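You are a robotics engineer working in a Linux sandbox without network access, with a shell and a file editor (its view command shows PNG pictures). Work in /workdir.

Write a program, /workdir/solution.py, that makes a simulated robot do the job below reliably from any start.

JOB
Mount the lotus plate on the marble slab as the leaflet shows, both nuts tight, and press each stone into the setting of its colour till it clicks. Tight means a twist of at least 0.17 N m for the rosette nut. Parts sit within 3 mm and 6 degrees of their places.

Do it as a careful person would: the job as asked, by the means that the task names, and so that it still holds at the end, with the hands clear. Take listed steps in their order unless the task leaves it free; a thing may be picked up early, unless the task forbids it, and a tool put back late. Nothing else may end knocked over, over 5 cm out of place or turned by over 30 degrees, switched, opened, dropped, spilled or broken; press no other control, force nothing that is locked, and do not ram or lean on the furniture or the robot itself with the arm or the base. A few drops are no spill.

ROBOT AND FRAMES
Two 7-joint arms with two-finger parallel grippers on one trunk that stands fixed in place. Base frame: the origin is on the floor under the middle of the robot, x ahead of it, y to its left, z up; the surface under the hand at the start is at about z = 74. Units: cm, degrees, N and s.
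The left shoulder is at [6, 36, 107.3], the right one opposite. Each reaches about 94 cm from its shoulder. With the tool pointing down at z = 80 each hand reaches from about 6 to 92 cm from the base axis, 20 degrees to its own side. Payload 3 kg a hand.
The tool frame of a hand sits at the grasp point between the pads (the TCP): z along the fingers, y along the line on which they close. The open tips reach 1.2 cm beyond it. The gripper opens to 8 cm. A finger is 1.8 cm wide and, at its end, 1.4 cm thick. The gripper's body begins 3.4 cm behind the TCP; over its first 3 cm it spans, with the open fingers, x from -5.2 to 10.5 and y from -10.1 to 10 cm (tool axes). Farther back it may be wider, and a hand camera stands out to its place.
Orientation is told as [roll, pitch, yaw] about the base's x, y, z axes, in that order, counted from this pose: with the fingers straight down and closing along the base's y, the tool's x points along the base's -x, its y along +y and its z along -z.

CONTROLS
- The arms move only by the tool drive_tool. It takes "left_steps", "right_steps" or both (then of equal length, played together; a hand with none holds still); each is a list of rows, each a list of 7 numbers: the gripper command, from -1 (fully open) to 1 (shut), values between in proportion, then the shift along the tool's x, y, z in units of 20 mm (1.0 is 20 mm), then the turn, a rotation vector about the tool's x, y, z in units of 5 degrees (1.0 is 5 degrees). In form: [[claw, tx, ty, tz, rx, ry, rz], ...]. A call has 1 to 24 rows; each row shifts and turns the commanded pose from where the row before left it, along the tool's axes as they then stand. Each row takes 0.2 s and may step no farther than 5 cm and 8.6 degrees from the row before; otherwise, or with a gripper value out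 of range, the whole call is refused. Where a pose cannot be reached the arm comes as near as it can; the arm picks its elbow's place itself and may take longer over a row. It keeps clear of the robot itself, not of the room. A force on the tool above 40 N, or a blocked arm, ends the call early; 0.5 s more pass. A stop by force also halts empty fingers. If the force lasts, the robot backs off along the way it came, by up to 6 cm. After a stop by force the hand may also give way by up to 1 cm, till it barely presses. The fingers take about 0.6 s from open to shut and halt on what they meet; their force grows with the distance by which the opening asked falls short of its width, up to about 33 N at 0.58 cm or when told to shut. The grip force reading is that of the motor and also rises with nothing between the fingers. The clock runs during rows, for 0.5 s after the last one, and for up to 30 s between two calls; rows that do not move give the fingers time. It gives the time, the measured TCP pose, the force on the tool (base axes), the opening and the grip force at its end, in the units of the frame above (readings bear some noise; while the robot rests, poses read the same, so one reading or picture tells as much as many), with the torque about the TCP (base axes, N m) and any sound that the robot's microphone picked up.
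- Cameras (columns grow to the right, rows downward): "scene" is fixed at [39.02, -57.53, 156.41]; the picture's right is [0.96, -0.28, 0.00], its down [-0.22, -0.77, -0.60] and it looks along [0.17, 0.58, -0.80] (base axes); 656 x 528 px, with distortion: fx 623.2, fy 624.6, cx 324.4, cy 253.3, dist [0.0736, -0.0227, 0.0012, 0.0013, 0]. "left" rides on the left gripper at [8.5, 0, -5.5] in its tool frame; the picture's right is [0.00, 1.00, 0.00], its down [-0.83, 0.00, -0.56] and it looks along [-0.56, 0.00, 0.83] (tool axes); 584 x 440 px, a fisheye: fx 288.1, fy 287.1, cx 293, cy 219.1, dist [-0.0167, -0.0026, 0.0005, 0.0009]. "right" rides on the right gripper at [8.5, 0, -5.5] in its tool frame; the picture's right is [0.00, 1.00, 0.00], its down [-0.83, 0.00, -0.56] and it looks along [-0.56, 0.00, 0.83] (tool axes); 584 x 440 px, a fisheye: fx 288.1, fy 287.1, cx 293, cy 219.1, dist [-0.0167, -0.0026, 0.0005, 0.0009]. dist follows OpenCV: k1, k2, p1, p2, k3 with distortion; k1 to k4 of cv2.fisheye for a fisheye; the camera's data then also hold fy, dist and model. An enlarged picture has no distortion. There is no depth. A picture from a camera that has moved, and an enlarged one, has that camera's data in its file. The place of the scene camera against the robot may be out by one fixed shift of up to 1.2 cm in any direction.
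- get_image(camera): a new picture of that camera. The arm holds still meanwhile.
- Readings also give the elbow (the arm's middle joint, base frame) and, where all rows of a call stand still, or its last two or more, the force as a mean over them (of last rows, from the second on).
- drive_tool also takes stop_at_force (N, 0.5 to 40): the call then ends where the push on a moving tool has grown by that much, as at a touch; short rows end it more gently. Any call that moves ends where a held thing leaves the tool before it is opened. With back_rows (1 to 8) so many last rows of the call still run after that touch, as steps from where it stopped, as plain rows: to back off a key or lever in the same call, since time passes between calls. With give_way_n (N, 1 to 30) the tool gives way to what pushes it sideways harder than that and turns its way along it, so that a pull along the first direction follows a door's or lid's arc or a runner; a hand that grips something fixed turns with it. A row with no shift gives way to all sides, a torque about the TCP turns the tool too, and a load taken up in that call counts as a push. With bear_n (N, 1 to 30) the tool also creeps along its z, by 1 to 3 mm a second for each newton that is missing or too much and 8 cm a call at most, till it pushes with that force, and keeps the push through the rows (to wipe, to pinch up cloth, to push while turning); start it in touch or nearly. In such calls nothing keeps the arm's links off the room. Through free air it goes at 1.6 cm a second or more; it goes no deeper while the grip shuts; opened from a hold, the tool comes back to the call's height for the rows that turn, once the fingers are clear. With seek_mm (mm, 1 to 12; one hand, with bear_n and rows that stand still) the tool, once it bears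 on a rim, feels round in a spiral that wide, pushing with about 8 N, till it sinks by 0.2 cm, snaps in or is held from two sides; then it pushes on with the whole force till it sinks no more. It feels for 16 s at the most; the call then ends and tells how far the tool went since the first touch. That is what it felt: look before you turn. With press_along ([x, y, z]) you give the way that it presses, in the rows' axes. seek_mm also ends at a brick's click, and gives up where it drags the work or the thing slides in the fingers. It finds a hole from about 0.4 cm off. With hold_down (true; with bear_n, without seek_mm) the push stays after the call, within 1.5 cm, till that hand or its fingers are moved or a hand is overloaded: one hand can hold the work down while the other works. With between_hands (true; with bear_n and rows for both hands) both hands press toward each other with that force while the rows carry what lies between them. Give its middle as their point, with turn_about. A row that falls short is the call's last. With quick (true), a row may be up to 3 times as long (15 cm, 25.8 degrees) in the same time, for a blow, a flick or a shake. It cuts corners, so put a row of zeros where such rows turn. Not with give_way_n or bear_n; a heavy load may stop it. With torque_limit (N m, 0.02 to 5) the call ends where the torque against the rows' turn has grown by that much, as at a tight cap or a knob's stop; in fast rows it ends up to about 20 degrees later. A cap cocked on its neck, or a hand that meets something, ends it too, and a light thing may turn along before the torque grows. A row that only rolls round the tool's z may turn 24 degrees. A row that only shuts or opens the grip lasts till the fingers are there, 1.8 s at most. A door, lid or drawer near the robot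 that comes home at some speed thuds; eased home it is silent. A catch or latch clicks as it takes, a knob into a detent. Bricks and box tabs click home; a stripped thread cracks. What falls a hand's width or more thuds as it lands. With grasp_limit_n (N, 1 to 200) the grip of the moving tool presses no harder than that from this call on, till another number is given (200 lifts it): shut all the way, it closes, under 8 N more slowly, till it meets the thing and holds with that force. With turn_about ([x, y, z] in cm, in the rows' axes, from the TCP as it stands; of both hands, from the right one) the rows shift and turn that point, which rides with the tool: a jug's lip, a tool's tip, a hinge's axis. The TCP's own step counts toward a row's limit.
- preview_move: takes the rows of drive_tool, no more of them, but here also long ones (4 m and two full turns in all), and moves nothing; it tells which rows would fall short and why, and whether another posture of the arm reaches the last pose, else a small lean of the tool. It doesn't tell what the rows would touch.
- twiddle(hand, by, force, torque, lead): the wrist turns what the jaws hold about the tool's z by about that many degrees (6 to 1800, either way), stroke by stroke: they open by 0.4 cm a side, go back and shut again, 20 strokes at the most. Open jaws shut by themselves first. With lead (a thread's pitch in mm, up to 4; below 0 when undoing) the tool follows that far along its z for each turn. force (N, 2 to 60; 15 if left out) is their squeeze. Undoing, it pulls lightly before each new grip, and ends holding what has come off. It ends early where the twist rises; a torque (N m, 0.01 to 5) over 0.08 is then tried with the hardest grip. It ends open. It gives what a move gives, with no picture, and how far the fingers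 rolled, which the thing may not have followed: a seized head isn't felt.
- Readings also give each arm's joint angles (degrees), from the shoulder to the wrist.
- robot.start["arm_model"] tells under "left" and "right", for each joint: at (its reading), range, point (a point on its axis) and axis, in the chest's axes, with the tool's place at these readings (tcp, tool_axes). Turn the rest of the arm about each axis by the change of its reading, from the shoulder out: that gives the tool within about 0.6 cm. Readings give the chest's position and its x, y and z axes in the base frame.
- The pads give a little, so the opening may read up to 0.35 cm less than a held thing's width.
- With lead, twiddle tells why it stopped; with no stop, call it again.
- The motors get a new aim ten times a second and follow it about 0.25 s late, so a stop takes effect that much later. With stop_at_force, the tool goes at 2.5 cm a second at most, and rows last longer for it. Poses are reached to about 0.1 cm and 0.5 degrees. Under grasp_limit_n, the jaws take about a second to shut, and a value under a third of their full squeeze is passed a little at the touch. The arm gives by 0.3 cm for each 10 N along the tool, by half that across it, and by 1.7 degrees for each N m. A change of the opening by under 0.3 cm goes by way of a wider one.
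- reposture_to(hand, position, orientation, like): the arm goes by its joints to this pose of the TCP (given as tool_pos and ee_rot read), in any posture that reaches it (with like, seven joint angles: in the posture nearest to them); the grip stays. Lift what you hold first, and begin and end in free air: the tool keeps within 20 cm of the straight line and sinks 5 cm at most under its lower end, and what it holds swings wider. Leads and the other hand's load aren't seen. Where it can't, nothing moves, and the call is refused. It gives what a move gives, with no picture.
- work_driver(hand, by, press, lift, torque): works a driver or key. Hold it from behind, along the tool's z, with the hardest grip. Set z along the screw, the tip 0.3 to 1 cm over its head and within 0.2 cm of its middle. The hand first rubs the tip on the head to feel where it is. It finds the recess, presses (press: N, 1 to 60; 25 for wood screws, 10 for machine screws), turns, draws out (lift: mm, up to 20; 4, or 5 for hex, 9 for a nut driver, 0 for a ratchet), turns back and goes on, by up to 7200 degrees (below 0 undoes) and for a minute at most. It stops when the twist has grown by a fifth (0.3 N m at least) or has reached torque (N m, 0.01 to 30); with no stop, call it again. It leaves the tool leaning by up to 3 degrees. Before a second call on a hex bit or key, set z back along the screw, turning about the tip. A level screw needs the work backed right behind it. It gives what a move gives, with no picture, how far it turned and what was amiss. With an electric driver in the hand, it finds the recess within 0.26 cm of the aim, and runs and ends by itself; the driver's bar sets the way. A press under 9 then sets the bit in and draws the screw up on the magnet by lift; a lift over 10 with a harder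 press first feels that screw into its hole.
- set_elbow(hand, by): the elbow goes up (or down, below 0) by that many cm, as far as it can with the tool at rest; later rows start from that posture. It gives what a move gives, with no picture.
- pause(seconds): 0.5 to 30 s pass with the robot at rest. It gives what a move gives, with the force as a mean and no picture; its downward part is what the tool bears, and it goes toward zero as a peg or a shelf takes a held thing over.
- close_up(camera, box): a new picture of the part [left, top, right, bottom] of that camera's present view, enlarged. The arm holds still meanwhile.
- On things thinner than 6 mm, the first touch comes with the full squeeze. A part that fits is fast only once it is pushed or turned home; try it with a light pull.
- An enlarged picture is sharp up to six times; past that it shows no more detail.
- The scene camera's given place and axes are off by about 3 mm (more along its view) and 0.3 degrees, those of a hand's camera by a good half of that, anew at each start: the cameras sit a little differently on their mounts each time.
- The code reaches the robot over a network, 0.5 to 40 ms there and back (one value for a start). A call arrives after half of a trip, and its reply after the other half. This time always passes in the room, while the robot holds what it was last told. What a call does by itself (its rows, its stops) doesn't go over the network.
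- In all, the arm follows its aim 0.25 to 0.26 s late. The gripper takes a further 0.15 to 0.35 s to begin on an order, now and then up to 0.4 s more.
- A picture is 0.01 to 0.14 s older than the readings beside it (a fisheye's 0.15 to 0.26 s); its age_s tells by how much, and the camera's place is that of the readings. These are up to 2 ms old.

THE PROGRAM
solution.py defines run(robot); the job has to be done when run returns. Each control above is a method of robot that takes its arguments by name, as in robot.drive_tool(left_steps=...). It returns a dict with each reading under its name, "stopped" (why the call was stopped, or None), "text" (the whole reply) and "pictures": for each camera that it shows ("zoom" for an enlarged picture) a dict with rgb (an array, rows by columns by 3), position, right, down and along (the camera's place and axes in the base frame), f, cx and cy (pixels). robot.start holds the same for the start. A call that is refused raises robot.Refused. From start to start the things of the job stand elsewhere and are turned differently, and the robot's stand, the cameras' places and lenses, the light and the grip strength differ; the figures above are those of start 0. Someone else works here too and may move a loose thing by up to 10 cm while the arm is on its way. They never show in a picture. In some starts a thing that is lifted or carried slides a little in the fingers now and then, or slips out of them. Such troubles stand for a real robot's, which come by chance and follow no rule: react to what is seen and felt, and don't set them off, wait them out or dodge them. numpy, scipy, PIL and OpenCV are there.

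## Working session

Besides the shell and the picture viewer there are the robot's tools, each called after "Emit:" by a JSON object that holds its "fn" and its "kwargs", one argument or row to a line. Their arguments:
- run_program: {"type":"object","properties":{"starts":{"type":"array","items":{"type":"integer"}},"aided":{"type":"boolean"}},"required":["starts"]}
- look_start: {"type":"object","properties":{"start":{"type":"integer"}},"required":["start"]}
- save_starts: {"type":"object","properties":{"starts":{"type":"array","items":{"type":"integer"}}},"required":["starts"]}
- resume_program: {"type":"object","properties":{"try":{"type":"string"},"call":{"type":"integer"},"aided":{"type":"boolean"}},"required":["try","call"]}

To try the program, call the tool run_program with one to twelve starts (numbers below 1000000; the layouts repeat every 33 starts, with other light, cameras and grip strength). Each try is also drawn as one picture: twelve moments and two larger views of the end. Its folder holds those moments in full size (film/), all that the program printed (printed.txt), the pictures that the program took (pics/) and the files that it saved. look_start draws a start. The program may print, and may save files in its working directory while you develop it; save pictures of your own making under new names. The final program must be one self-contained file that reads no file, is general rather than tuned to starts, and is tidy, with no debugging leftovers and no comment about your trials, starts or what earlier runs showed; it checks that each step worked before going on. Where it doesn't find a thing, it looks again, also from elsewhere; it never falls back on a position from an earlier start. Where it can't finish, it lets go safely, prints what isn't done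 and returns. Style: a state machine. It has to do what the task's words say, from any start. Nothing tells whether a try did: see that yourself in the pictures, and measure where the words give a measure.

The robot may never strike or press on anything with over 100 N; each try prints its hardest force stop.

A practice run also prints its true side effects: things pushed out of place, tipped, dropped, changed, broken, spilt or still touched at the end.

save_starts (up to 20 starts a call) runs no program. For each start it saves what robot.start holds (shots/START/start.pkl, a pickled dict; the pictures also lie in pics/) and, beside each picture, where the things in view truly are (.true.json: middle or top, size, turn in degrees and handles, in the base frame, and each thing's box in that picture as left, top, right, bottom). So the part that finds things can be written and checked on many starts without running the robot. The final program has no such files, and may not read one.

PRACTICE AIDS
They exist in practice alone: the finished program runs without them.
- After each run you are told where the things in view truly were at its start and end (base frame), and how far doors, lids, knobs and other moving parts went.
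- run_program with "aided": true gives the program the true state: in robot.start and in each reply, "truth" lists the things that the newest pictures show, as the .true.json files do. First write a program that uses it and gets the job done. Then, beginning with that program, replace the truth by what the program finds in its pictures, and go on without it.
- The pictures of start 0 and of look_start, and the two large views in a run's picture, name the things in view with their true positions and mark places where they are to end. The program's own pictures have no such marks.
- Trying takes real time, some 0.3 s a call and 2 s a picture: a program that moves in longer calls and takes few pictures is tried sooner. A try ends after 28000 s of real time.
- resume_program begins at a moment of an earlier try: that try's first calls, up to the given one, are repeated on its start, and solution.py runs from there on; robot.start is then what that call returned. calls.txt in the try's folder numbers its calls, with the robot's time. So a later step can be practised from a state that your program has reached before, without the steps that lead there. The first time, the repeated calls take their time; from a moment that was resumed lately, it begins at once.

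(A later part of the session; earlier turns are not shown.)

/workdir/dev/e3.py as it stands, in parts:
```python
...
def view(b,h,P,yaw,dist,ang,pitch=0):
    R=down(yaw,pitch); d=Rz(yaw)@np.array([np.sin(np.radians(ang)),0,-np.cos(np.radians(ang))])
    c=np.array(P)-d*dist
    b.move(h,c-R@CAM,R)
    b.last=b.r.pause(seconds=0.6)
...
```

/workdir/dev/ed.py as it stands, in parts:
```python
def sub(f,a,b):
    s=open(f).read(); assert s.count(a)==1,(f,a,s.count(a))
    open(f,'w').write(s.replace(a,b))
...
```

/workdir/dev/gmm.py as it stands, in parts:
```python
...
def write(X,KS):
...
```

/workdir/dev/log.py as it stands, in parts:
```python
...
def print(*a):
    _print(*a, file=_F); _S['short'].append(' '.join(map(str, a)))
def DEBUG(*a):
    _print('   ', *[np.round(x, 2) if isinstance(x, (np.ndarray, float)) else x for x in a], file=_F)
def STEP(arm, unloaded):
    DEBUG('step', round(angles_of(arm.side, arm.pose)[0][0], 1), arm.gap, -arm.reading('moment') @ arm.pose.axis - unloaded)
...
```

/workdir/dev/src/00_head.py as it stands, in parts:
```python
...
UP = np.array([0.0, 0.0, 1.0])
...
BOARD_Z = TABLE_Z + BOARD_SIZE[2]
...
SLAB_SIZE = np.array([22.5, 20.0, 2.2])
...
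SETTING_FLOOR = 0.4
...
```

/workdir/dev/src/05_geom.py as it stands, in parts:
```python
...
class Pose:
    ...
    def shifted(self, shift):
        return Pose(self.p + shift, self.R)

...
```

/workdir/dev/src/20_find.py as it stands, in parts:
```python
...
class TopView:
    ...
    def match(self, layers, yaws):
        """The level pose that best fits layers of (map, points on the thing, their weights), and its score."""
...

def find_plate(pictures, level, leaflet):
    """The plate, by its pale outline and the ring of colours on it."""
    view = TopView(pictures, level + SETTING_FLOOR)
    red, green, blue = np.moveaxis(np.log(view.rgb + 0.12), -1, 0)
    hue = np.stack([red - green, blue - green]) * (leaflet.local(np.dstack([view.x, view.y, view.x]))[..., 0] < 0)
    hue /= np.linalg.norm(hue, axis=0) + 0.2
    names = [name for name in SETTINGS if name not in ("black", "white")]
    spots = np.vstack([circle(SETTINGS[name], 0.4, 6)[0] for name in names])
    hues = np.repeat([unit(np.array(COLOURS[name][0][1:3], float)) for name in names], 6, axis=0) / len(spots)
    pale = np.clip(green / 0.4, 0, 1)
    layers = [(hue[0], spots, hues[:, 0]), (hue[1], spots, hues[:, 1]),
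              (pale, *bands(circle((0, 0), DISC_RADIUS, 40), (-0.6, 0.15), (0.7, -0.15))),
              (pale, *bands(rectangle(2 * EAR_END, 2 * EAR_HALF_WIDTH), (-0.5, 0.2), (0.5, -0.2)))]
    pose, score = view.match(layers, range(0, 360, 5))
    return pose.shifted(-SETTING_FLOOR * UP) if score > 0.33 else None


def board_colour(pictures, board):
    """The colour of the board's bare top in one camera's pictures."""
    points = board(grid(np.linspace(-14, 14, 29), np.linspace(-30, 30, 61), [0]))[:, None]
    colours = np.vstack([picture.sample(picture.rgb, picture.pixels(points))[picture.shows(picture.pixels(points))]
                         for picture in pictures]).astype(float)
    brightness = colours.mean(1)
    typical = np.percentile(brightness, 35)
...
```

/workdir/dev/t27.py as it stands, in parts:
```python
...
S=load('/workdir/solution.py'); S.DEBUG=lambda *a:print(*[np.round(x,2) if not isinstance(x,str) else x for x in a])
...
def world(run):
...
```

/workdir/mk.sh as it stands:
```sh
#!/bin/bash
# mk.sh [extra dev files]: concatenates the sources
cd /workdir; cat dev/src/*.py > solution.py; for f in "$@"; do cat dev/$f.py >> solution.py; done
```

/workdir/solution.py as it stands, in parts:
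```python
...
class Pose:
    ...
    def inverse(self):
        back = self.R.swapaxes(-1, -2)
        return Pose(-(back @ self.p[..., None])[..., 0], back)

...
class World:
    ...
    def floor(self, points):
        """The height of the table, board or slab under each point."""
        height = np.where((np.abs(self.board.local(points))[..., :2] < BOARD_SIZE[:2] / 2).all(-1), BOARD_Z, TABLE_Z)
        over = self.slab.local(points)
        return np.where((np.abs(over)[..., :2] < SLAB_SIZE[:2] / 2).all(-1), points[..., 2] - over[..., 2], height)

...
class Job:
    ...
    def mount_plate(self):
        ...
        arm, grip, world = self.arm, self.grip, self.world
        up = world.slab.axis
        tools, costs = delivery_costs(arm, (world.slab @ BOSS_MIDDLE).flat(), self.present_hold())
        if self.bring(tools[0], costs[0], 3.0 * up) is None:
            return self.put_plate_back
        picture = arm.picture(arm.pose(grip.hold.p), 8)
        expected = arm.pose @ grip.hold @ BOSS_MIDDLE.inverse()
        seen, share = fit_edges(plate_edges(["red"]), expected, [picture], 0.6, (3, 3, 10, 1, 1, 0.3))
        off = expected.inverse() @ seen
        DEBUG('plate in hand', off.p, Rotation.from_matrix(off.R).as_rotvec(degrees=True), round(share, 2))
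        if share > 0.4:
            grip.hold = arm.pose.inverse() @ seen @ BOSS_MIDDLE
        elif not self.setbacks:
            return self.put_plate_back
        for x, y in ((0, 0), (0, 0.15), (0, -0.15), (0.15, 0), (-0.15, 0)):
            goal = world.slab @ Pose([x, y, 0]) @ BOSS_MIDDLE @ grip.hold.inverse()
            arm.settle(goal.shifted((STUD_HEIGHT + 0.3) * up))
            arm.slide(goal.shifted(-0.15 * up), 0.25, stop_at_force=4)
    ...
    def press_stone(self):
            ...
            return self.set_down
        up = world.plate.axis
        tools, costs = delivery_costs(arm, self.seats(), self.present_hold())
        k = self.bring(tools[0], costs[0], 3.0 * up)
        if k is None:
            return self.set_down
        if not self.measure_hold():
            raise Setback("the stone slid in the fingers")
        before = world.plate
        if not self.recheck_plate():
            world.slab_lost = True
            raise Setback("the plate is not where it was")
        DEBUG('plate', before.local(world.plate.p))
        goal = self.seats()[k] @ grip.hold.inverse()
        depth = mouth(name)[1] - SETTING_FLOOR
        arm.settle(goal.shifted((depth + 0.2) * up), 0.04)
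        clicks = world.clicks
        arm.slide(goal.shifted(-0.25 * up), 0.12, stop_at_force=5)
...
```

```bash
cd /workdir/dev; cat ed.py; sed -n 1,60p src/20_find.py; python3 - <<'E'
from ed import *
F='src/20_find.py'
sub(F,'''def find_plate(pictures, level, leaflet):
    """The plate, by its pale outline and the ring of colours on it."""''','''def match_plate(pictures, level, leaflet):
    """The likeliest pose of the plate at this height, by its pale outline and the ring of colours on it, and its score."""''')
sub(F,'''    pose, score = view.match(layers, range(0, 360, 5))
    return pose.shifted(-SETTING_FLOOR * UP) if score > 0.33 else None
''','''    pose, score = view.match(layers, range(0, 360, 5))
    return pose.shifted(-SETTING_FLOOR * UP), score


def find_plate(pictures, leaflet):
    """The plate: on the board, on the slab, or propped up by a stud."""
    levels = BOARD_Z + np.array([0, SLAB_SIZE[2], SLAB_SIZE[2] + 1])
    pose, score = max((match_plate(pictures, level, leaflet) for level in levels), key=lambda match: match[1] - match[0].p[2] / 50)
    return pose if score > 0.33 else None
''')
E
grep -n "find_plate" src/*.py; cd ..; ./mk.sh; cat > dev/t40.py <<'E'
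from t27 import *
import glob
for run in ['035_start1','035_start3','035_start7','035_start13','035_start22','035_start58']:
    W,wide,pic,mounts=world(run)
    sets=[wide]
    L=open(f'/workdir/runs/{run}/log.txt').read().split('\n')
    for i,l in enumerate(L):
        if l.startswith('> survey') and i>0:
            k=int(L[i+1].split()[-1]); sets.append([pic(j,j>=k+15) for j in range(k,k+30,5)])
    for w in sets:
        print(run,[ (z,(m:=S.match_plate(w,z,W.leaflet))[0].p[:2].round(1).tolist(),round(m[0].yaw),round(float(m[1]),2)) for z in (75.2,77.4,78.4)])
E
cd dev; python3 t40.py
```

```text
def sub(f,a,b):
    s=open(f).read(); assert s.count(a)==1,(f,a,s.count(a))
    open(f,'w').write(s.replace(a,b))
def between(f,a,b,new):
    s=open(f).read(); assert s.count(a)==1,(a,s.count(a)); i=s.index(a); j=s.index(b,i+1)
    open(f,'w').write(s[:i]+new+s[j:])
J='/workdir/dev/src/70_job.py'; W='/workdir/dev/src/40_world.py'; A='/workdir/dev/src/50_arm.py'; P='/workdir/dev/src/60_plan.py'; H='/workdir/dev/src/30_shape.py'

# ---------------------------------------------------------------------------------------------- the large things

class TopView:
    """Pictures laid out on a level plane; each spot is taken from the camera that stood most nearly above it."""

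    def __init__(self, pictures, level, step=0.2):
        cameras = np.array([picture.camera.p for picture in pictures])
        aims = np.array([picture.spot(level) for picture in pictures])
        self.step, self.level = step, level
        self.corner = aims[:, :2].min(0) - 24
        self.x, self.y = np.meshgrid(*(np.arange(low, high + 24, step) for low, high in zip(self.corner, aims.max(0))),
                                     indexing="ij")
        points = np.stack([self.x, self.y, np.full_like(self.x, level)], -1)
        self.rgb = np.zeros(points.shape, np.float32)
        nearest = np.full(self.x.shape, np.inf)
        for picture, camera in zip(pictures, cameras):
            pixels = picture.pixels(points)
            distance = np.where(picture.shows(pixels), np.linalg.norm(points - camera, axis=-1), np.inf)
            self.rgb[distance < nearest] = picture.sample(picture.balanced(1.0), pixels)[distance < nearest]
            nearest = np.minimum(nearest, distance)
        self.seen = np.isfinite(nearest)

    def match(self, layers, yaws):
        """The level pose that best fits layers of (map, points on the thing, their weights), and its score."""
        half = int(max(np.linalg.norm(points, axis=1).max() for _, points, _ in layers) / self.step) + 2
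        best = None, -np.inf
        for yaw in yaws:
            score = 0
            for image, points, weights in layers:
                kernel = np.zeros((2 * half + 1,) * 2, np.float32)
                cells = np.round(points @ turn(yaw)[:2, :2].T / self.step).astype(int) + half
                np.add.at(kernel, tuple(cells.T), weights)
                score = score + cv2.filter2D(np.float32(image * self.seen), -1, kernel, borderType=cv2.BORDER_CONSTANT)
            cell = np.unravel_index(score.argmax(), score.shape)
            if score[cell] > best[1]:
                best = Pose([self.x[cell], self.y[cell], self.level], turn(yaw)), score[cell]
        return best


def rectangle(width, height, spacing=0.5):
    """Points on the outline of a rectangle about the origin, and their outward normals."""
    points, normals = [], []
    for normal, depth, length in (((1, 0), width, height), ((-1, 0), width, height), ((0, 1), height, width), ((0, -1), height, width)):
        along = np.linspace(-1, 1, max(int(length / spacing), 2))[:, None] * (length / 2 - 0.3)
        points.append(np.multiply(normal, depth / 2) + along * normal[::-1])
        normals.append(np.tile(normal, (len(along), 1)))
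    return np.vstack(points), np.vstack(normals).astype(float)


def circle(centre, radius, count):
    normals = np.column_stack([f(np.arange(count) * 2 * np.pi / count) for f in (np.cos, np.sin)])
    return centre + radius * normals, normals


def bands(outline, *offsets_and_weights):
    """Template points at some offsets from an outline."""
    points, normals = outline
    return (np.vstack([points + offset * normals for offset, _ in offsets_and_weights]),
            np.repeat([weight / len(points) for _, weight in offsets_and_weights], len(points)))
src/20_find.py:117:def find_plate(pictures, leaflet):
src/70_job.py:176:            world.plate = find_plate(pictures, BOARD_Z, world.leaflet) or find_plate(pictures, world.slab.p[2], world.leaflet)
src/70_job.py:224:            world.plate = find_plate(pictures, float(world.floor(world.plate.p)), world.leaflet)
035_start1 [(75.2, [70.4, 21.1], 0, 0.93), (77.4, [71.0, 20.9], 0, 0.74), (78.4, [71.3, 20.7], 0, 0.63)]
035_start1 [(75.2, [58.5, 2.8], -80, 0.58), (77.4, [57.6, 2.8], -80, 0.87), (78.4, [57.2, 2.9], -80, 0.85)]
035_start3 [(75.2, [70.5, 16.0], 0, 0.92), (77.4, [70.6, 16.0], 0, 0.81), (78.4, [70.7, 16.2], 0, 0.6)]
035_start3 [(75.2, [64.1, 15.6], -5, 0.94), (77.4, [64.8, 16.4], 0, 0.69), (78.4, [64.6, 17.1], 0, 0.58)]
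035_start3 [(75.2, [80.1, 39.5], 95, 0.44), (77.4, [65.8, 0.2], -70, 0.68), (78.4, [65.5, 0.0], -70, 0.86)]
035_start7 [(75.2, [70.4, 11.1], 0, 0.91), (77.4, [70.8, 11.3], 0, 0.73), (78.4, [71.1, 11.3], 0, 0.57)]
035_start7 [(75.2, [67.4, 6.1], 0, 0.76), (77.4, [67.2, 6.9], -5, 0.75), (78.4, [67.0, 7.8], -5, 0.46)]
035_start13 [(75.2, [70.6, 21.0], 0, 0.94), (77.4, [70.9, 20.9], 0, 0.71), (78.4, [71.3, 20.7], 0, 0.59)]
035_start13 [(75.2, [48.0, -51.2], -75, 0.39), (77.4, [67.4, 8.5], -50, 0.78), (78.4, [67.4, 8.9], -50, 0.88)]
035_start13 [(75.2, [66.6, 10.0], -55, 0.64), (77.4, [67.2, 9.4], -50, 0.82), (78.4, [67.2, 9.2], -55, 0.87)]
035_start13 [(75.2, [67.3, 9.1], -55, 0.71), (77.4, [67.0, 9.1], -50, 0.9), (78.4, [67.1, 9.1], -50, 0.88)]
035_start13 [(75.2, [68.0, 8.1], -50, 0.66), (77.4, [67.6, 8.9], -50, 0.83), (78.4, [67.4, 9.1], -50, 0.86)]
035_start22 [(75.2, [70.7, 21.1], 0, 0.94), (77.4, [70.8, 20.5], 0, 0.73), (78.4, [71.2, 20.5], 0, 0.59)]
035_start22 [(75.2, [66.8, 3.0], -75, 0.69), (77.4, [67.0, 3.0], -75, 0.78), (78.4, [67.0, 3.3], -75, 0.85)]
035_start22 [(75.2, [66.3, 3.7], -80, 0.44), (77.4, [66.9, 3.7], -75, 0.77), (78.4, [66.7, 3.5], -75, 0.83)]
035_start58 [(75.2, [75.5, 15.9], 0, 0.93), (77.4, [75.7, 16.1], 0, 0.85), (78.4, [75.8, 16.1], 0, 0.71)]
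```

```bash
cd /workdir/dev; python3 - <<'E'
from ed import *
sub(J,'find_plate(pictures, BOARD_Z, world.leaflet) or find_plate(pictures, world.slab.p[2], world.leaflet)','find_plate(pictures, world.leaflet)')
sub(J,'find_plate(pictures, float(world.floor(world.plate.p)), world.leaflet)','find_plate(pictures, world.leaflet)')
import re
s=open(J).read()
open('/workdir/dev/70_job_debug.py.txt','w').write(s)
s=''.join(l for l in s.splitlines(True) if not re.match(r'\s*(DEBUG|STEP)\(',l))
open(J,'w').write(s)
sub(J,'        off = expected.inverse() @ seen\n','')
sub(J,'        before = world.plate\n','')
E
cd ..; ./mk.sh; grep -n "DEBUG\|STEP(" solution.py; grep -n -A8 "measured False" runs/035_start3/log.txt | head; cat > dev/t40.py <<'E'
from t27 import *
for run in ['035_start1','035_start3','035_start7','035_start13','035_start22','035_start58']:
    W,wide,pic,mounts=world(run)
    L=open(f'/workdir/runs/{run}/log.txt').read().split('\n')
    for i,l in enumerate(L):
        if 'measured False' in l and 'pic' in L[i+1]:
            k=int(L[i+1].split()[-1]); w=[pic(k,0)]
            print(run,l[-50:],[ (z,(m:=S.match_plate(w,z,W.leaflet))[0].p[:2].round(1).tolist(),round(m[0].yaw),round(float(m[1]),2)) for z in (75.2,77.4,78.4)], S.find_plate(w,W.leaflet).p)
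E
cd dev; python3 t40.py
```

```text
55:    measured False [70.5  16.01 75.2 ] 0 0 [([64.1, 17.9, 76.0], -1.0, 0)]
56-    pic 43
57-    pic 44
58-    pic 45
59-    measured True [63.97 16.14 75.26] -1 1 [([64.1, 17.9, 76.0], -1.0, 0)]
60-    plan None mount_plate left 3.0 [-101.   -1.   -1.] [0.   0.   1.54] 1.1 None
61-> pick ['plate'] l t=122 cpu=18
62-    pic 46
63-pick: it slipped as it was lifted
035_start1  2.78 75.2 ] -80 0 [([59.0, 3.2, 79.0], -79.0, 8)] [(75.2, [57.3, 2.8], -80, 0.74), (77.4, [57.0, 2.9], -80, 0.82), (78.4, [57.1, 2.9], -80, 0.82)] [57.05  2.94 77.4 ]
035_start3   16.01 75.2 ] 0 0 [([64.1, 17.9, 76.0], -1.0, 0)] [(75.2, [64.0, 15.8], 0, 0.93), (77.4, [64.3, 15.7], 0, 0.84), (78.4, [64.5, 15.6], 0, 0.68)] [64.02 15.76 75.2 ]
035_start13 95  75.2 ] -75 0 [([68.7, 10.1, 79.1], -52.0, 10)] [(75.2, [48.4, -39.1], -85, 0.4), (77.4, [48.1, -40.6], -85, 0.41), (78.4, [48.1, -40.7], -85, 0.41)] [ 48.38 -39.07  75.2 ]
035_start13 .94 75.2 ] -55 0 [([68.7, 10.1, 79.1], -52.0, 10)] [(75.2, [67.3, 8.4], -50, 0.78), (77.4, [67.1, 8.6], -50, 0.87), (78.4, [67.0, 8.6], -50, 0.88)] [67.11  8.58 77.4 ]
035_start13 .44 75.2 ] -50 0 [([68.7, 10.1, 79.1], -52.0, 10)] [(75.2, [67.2, 8.7], -50, 0.78), (77.4, [66.9, 8.6], -50, 0.89), (78.4, [67.0, 8.6], -50, 0.9)] [66.94  8.59 77.4 ]
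035_start13 .36 75.2 ] -50 0 [([68.7, 10.1, 79.1], -52.0, 10)] [(75.2, [67.4, 8.7], -50, 0.79), (77.4, [67.3, 8.7], -50, 0.88), (78.4, [67.2, 8.7], -50, 0.88)] [67.32  8.69 77.4 ]
035_start22  3.17 75.2 ] -75 0 [([68.4, 3.9, 79.2], -75.0, 6)] [(75.2, [66.9, 3.2], -75, 0.73), (77.4, [66.9, 3.3], -75, 0.82), (78.4, [66.8, 3.4], -75, 0.83)] [66.9   3.34 77.4 ]
035_start22  3.89 75.2 ] -80 0 [([68.4, 3.9, 79.2], -75.0, 6)] [(75.2, [67.0, 3.6], -75, 0.74), (77.4, [66.7, 3.8], -75, 0.82), (78.4, [66.8, 3.7], -75, 0.83)] [66.72  3.77 77.4 ]
```

```bash
cd /workdir; cat dev/src/00_head.py dev/src/50_arm.py | sed -n 1,245p
```

```text
"""Mount the lotus plate on the marble slab, tighten both nuts and set the ten stones.

The hand cameras find everything; a model of the work place keeps the hands clear of it;
the class Job at the end is the state machine. Lengths are in cm, angles in degrees.
"""
import copy
import functools
import itertools
from dataclasses import dataclass, field

import cv2
import numpy as np
from scipy import ndimage
from scipy.optimize import least_squares, minimize
from scipy.spatial.transform import Rotation

UP = np.array([0.0, 0.0, 1.0])
TABLE_Z = 74.0
BOARD_SIZE = np.array([32.0, 64.0, 1.2])
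BOARD_Z = TABLE_Z + BOARD_SIZE[2]
TABLE_EDGE = -41.0      # from the middle of the board
LEAFLET_LEAN = 20.0

# The slab's frame lies in the middle of its top; the label is on the side of -y.
SLAB_SIZE = np.array([22.5, 20.0, 2.2])
LABEL_Y, LABEL_SIZE = -8.35, (7.0, 1.2)
STUD_X, STUD_RADIUS, STUD_HEIGHT = 8.8, 0.3, 1.5

# The plate's frame lies under the middle of its boss; mounted, it is the slab's frame.
EAR_END, EAR_HALF_WIDTH, SHEET, DISC_RADIUS = 10.4, 1.4, 0.3, 6.2
SETTING_FLOOR = 0.4
RING = ("yellow", "blue", "green", "pink", "black", "orange", "white", "purple")
SETTINGS = {name: 4.4 * np.array([np.cos(k * np.pi / 4), np.sin(k * np.pi / 4)]) for k, name in enumerate(RING)}
SETTINGS.update(red=np.array([0.0, 0.0]), teal=np.array([0.0, 7.6]))
STONE_ORDER = ("red", "teal", "black", "white", "yellow", "green", "pink", "orange", "purple", "blue")


class Setback(Exception):
    """A step did not go as planned; the state machine looks again and retries."""


# ---------------------------------------------------------------------------------------------- arms

SHOULDER = {"left": np.array([6.0, 36.0, 107.3]), "right": np.array([6.0, -36.0, 107.3])}
MIDDLE_YAW = {"left": -45.0, "right": 45.0}     # of the tool against the arm's bearing, last joint at its middle
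YAW_RANGE = 152.0
WRIST_BACK, WRIST_OFFSET, WRIST_REACH = 21.0, 8.8, 70.8
LAST_STRETCH = 0.85                             # beyond the easy reach, till the elbow is nearly straight
TIP = 1.22                                      # how far the fingers reach beyond the TCP
PAD_HALF_WIDTH = 0.9
MAX_SLANT = 60.0


def slant_cost(slant):
    return (slant / 35) ** 2


def finger_points(gap):
    across = np.linspace(-PAD_HALF_WIDTH, PAD_HALF_WIDTH, 5)
    finger = [grid(across, np.linspace(0, 1.4, 4), [TIP])]
    for z, thickness in ((0.6, 1.5), (0.0, 1.7), (-1.0, 2.15), (-2.1, 2.6), (-3.2, 2.6)):
        finger += [grid(across[::2], [0, thickness], [z]), grid(across[::4], [thickness / 2], [z])]
    finger = np.vstack(finger) + [0, gap / 2, 0]
    return finger, finger * [1, -1, 1]


def hand_points(gap, load=()):
    """Points on the hand in the tool's frame, and the room that each must be given."""
    ring = np.arange(10) * np.pi / 5
    body = np.vstack([
        grid([-2.1, 0, 2.1], np.linspace(-10.3, 10.3, 13), [-3.4]),
        grid([-3.1, 3.1], np.linspace(-10.3, 10.3, 5), [-6.0, -9.5]),
        grid([-5.2], [-1.6, 0, 1.6], [-4.2, -8.2]), grid([-3.0], [-1.6, 1.6], [-4.2]),
        grid([9.4], [-2.3, 0, 2.3], [-4.7]), grid([11.0], [-2.3, 0, 2.3], [-7.0]), grid([5.0, 7.3], [-2.3, 2.3], [-6.0]),
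        *[np.column_stack([4.5 * np.cos(ring), 4.5 * np.sin(ring), 0 * ring + z]) for z in (-11.0, -15.0)]])
    points = np.vstack([*finger_points(gap), np.reshape(load, (-1, 3)), body])
    return points, np.r_[np.zeros(len(points) - len(body)), np.full(len(body), 0.35)]


def wrist_of(side, tool):
    """The middle of the wrist for a pose of the tool."""
    back = tool.p - WRIST_BACK * tool.axis
    home = SHOULDER[side] - back
    return back + WRIST_OFFSET * unit(home - (home * tool.axis).sum(-1, keepdims=True) * tool.axis)


def angles_of(side, tool):
    """Yaw, pitch and roll of the tool, and how far the yaw is from the middle of the last joint's range."""
    roll, pitch, yaw = Rotation.from_matrix(tool.R @ FINGERS_DOWN).as_euler("xyz", degrees=True).T
    out = tool.p - SHOULDER[side]
    middle = np.degrees(np.arctan2(out[..., 1], out[..., 0])) + MIDDLE_YAW[side]
    twist = wrap(yaw - middle)
    return np.stack([middle + twist, pitch, roll], -1), twist


def stretch(side, tool):
    return np.linalg.norm(wrist_of(side, tool) - SHOULDER[side], axis=-1)


def spare_reach(side, tool):
    """How much farther the arm could easily stretch; below zero also where the last joint cannot take the pose."""
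    return np.where(np.abs(angles_of(side, tool)[1]) > YAW_RANGE, -1.0, WRIST_REACH - stretch(side, tool))


def wrist_balls(side, tools):
    """Middles and radii of balls round the wrist, whose place is less sure while the arm is bent, and the forearm's end."""
    wrist = wrist_of(side, tools)
    inward = np.sign(SHOULDER[side][1]) * unit(np.cross(tools.axis, tools.p - wrist))
    doubt = np.clip(spare_reach(side, tools), 0, 2.2)
    return wrist[:, None] + inward[:, None] * [[0], [4.5], [9]], 5.7 + np.outer(doubt, [1, 0, 0])


def glide(side, stops, step, degrees):
    """Poses along straight legs through the stops, with a halt at each corner."""
    places, angles = [stops[0].p], [angles_of(side, stops[0])[0]]
    for stop in stops[1:]:
        shift, change = stop.p - places[-1], angles_of(side, stop)[0] - angles[-1]
        count = int(max(np.linalg.norm(shift) / step, np.abs(change).sum() / degrees)) + 1
        shares = np.minimum(np.arange(1, count + 1 + (stop is not stops[-1])) / count, 1)[:, None]
        places += list(places[-1] + shares * shift)
        angles += list(angles[-1] + shares * change)
    return Pose(places, hand_turn(*np.array(angles).T))


class Arm:
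    """One arm with its gripper and camera."""

    def __init__(self, robot, side, world):
        self.robot, self.side, self.world = robot, side, world
        self.reply = robot.start
        self.opening = 8.0
        self.load = ()
        self.mount, self.grey = np.zeros(6), np.full(3, 85.0)
        self.lens = robot.start["pictures"].get(side) or robot.get_image(camera=side)["pictures"][side]
        self.eye = self.pose.inverse() @ camera_pose(self.lens)
        self.rest = Pose([35.0, 1.25 * SHOULDER[side][1], 105.0], FINGERS_DOWN)

    def reading(self, name):
        return np.array(self.reply[f"{self.side}_{name}"], float)

    @property
    def pose(self):
        return Pose(self.reading("tool_pos"), hand_turn(*self.reading("ee_rot")[::-1]))

    @property
    def gap(self):
        return float(self.reading("finger_gap"))

    def listen(self, reply):
        """Keeps count of the stones that were heard to snap in and to pop out."""
        heard = reply.get("heard") or ""
        self.world.clicks += heard.count("snap") - heard.count("pop")
        return reply

    def pause(self):
        self.reply = self.listen(self.robot.pause(seconds=0.5))

    def rows(self, path):
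        steps = path[:-1].inverse() @ path[1:]
        turns = Rotation.from_matrix(steps.R).as_rotvec(degrees=True)
        return np.column_stack([np.full(len(turns), 1 - self.opening / 4), steps.p / 2, turns / 5]).tolist()

    def play(self, rows, **options):
        """Runs the rows; returns why they were stopped, if they were."""
        for first in range(0, len(rows), 24):
            self.reply = self.listen(self.robot.drive_tool(**{f"{self.side}_steps": rows[first:first + 24]}, **options))
            if self.reply["stopped"]:
                return self.reply["stopped"]
        return None

    def slide(self, goal, step=2.0, **options):
        return self.play(self.rows(glide(self.side, [self.pose, goal], step, 8.0)), **options)

    def settle(self, goal, within=0.05):
        """Corrects the pose till the tool is measured to be at the goal."""
        for _ in range(5):
            error = self.pose.inverse() @ goal
            if np.linalg.norm(error.p) < within and Rotation.from_matrix(error.R).magnitude() < 0.012:
                return
            if self.slide(goal, 0.5, stop_at_force=8):
                raise Setback("something is in the hand's way")

    def roll(self, degrees, step=24.0, **options):
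        """Turns the hand about its fingers' direction."""
        count = int(np.ceil(abs(degrees) / step))
        return self.play([[1 - self.opening / 4, 0, 0, 0, 0, 0, degrees / count / 5]] * count, **options)

    def seek(self, direction, force, width):
        """Bears on a rim with what is held and feels round for the hole, `width` mm wide."""
        self.play([[1, 0, 0, 0, 0, 0, 0]] * 3, bear_n=force, seek_mm=width, press_along=(direction @ self.pose.R).tolist())

    def resists_pull(self, direction):
        """Tries with a light pull whether what is held is fast."""
        start = self.pose
        self.slide(start.shifted(0.8 * direction), 0.1, stop_at_force=4 + max(self.reading("ft_force") @ direction, 0))
        return (self.pose.p - start.p) @ direction < 0.3

    def set_opening(self, opening):
        if abs(opening - self.opening) > 0.02:
            self.opening = float(min(opening, 8.0))
            self.play([[1 - self.opening / 4, 0, 0, 0, 0, 0, 0]] * 2)

    def shut(self, width, force=200):
        """Closes the fingers; tells whether they hold something of this width."""
        self.opening = 0.0
        self.play([[1, 0, 0, 0, 0, 0, 0]] * 2, grasp_limit_n=force)
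        return self.holds(width)

    def holds(self, width):
        return self.opening == 0 and -0.4 < self.gap - width < 0.3

    @property
    def twist(self):
        """The torque against a roll of the hand."""
        return -self.reading("moment") @ self.pose.axis

    def resting_twist(self):
        twists = []
        for _ in range(6):
            self.pause()
            twists.append(self.twist)
        return np.mean(twists)

    def upward(self, tool=None):
        """The most upward direction that lies between the pads."""
        closing = (tool or self.pose).R[:, 1]
        return unit(UP - closing[2] * closing)

    def rise(self, height):
        return self.slide(self.pose.shifted(height * self.upward()), 1.0)

    def clearances(self, tools, gap=None, load=None, skip=()):
        """For each of these poses, how far the points of the hand, its load and the wrist are from anything."""
        gap = max(self.opening, self.gap) if gap is None else gap
        points, margins = hand_points(gap, self.load if load is None else load)
        hand = self.world.distance(tools(points), skip, 2.0) - margins
        middles, radii = wrist_balls(self.side, tools)
        return np.column_stack([hand, self.world.distance(middles, skip, 10.0) - radii])

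    def room(self, tools, **options):
        return self.clearances(tools, **options).min(-1)

    def awkwardness(self, tools):
        twist = angles_of(self.side, tools)[1]
        spare = spare_reach(self.side, tools)
```

```bash
cd /workdir/dev; python3 - <<'E'
from ed import *
sub('src/20_find.py','return pose if score > 0.33 else None\n\n\ndef board_colour','return pose if score > 0.5 else None\n\n\ndef board_colour')
E
cd ..; ./mk.sh; python3 - <<'E'
import ast,builtins,re,collections
src=open('/workdir/solution.py').read(); t=ast.parse(src)
import importlib.util,sys
sp=importlib.util.spec_from_file_location('S','/workdir/solution.py'); S=importlib.util.module_from_spec(sp); sys.modules['S']=S; sp.loader.exec_module(S)
import symtable
def walk(tab):
    for s in tab.get_symbols():
        if s.is_global() and s.is_referenced() and not hasattr(S,s.get_name()) and not hasattr(builtins,s.get_name()): print('UNDEFINED',tab.get_name(),s.get_name())
    for c in tab.get_children(): walk(c)
walk(symtable.symtable(src,'s','exec'))
# unused locals
for f in ast.walk(t):
    if isinstance(f,ast.FunctionDef):
        st={n.id for n in ast.walk(f) if isinstance(n,ast.Name) and isinstance(n.ctx,ast.Store)}|{a.arg for a in f.args.args}
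        ld={n.id for n in ast.walk(f) if isinstance(n,ast.Name) and isinstance(n.ctx,ast.Load)}
        u=st-ld-{'_','self'}
        if u: print('unused',f.name,u)
c=collections.Counter(re.findall(r'[A-Za-z_]\w*',src))
for n in ast.walk(t):
    if isinstance(n,(ast.FunctionDef,ast.ClassDef)) and c[n.name]<2 and not n.name.startswith('__'): print('unused def',n.name)
for n in vars(S):
    if c[n]<2 and not n.startswith('__'): print('unused global',n)
print(len(src.splitlines()), max(map(len,src.splitlines())))
E
grep -n "#" solution.py | grep -v "# -----" | cut -c1-170 | head -70
```

```text
UNDEFINED top k
UNDEFINED top name
UNDEFINED top x
UNDEFINED top z
UNDEFINED top tilt
UNDEFINED top step
unused cost {'sight'}
2022 144
21:TABLE_EDGE = -41.0      # from the middle of the board
24:# The slab's frame lies in the middle of its top; the label is on the side of -y.
29:# The plate's frame lies under the middle of its boss; mounted, it is the slab's frame.
355:FLAT, BRINK, UPRIGHT = range(3)     # a border of colours; the top of a wall; the flank of a round post
428:LEVEL = (0, 0, 1e3, 1e3, 1e3, 0)    # firmness that keeps a thing on its plane
444:# Clusters of each surface's colour, as logarithms of (red/green, blue/green, brightness) against the board's:
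445:# share in per cent, then in hundredths the mean and the lower triangle of the spread.
497:        # Shadows are as dark as the black stone, but no golden ring runs round them.
543:        self.grip_top = grip_top        # the wall that can be gripped ends at this height
679:    clarity: float          # how well it fits the pictures, about 2.5 for a plain case
680:    lead: float             # by how much its colour fits better than the next
681:    examined: bool = False  # whether it was measured from close by
731:        # Only its golden band tells it from this pale ground, so half golden pixels count too.
798:    nuts: list = field(default_factory=list)        # the studs that bear a nut
799:    filled: list = field(default_factory=list)      # the settings that hold their stone
800:    clicks: int = 0                                 # how many stones were heard to click in and to stay so
801:    slab_lost: bool = False                         # whether the slab must be found again
890:MIDDLE_YAW = {"left": -45.0, "right": 45.0}     # of the tool against the arm's bearing, last joint at its middle
893:LAST_STRETCH = 0.85                             # beyond the easy reach, till the elbow is nearly straight
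894:TIP = 1.22                                      # how far the fingers reach beyond the TCP
1190:RELEASE = 0.45      # how much the fingers open to let go
1302:PATIENCE = 8            # setbacks after which a step of the leaflet is given up
1303:THREAD_TURNS = 2400     # degrees from the stud's tip to the plate
1304:TIGHT = 0.17            # N m
1324:        self.part = None            # the loose part being dealt with; None for the plate
1326:        self.grip = None            # the grip in force, while the hand carries something
1327:        self.destination = None     # the state that delivers it
1328:        self.plate_home = None      # where the plate was taken from
1329:        self.last_place = None      # where a missing part was last seen
1330:        self.ruled_out = []         # places where it has been looked for
1331:        self.hints = []             # places on the slab where it seems to lie
1332:        self.blobs = []             # places where something was seen but not recognised
1333:        self.unread = []            # pictures that wait till the cameras are calibrated
1334:        self.stud = None            # the stud whose nut is being turned
1335:        self.turned = 0.0           # how far it has been turned
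```

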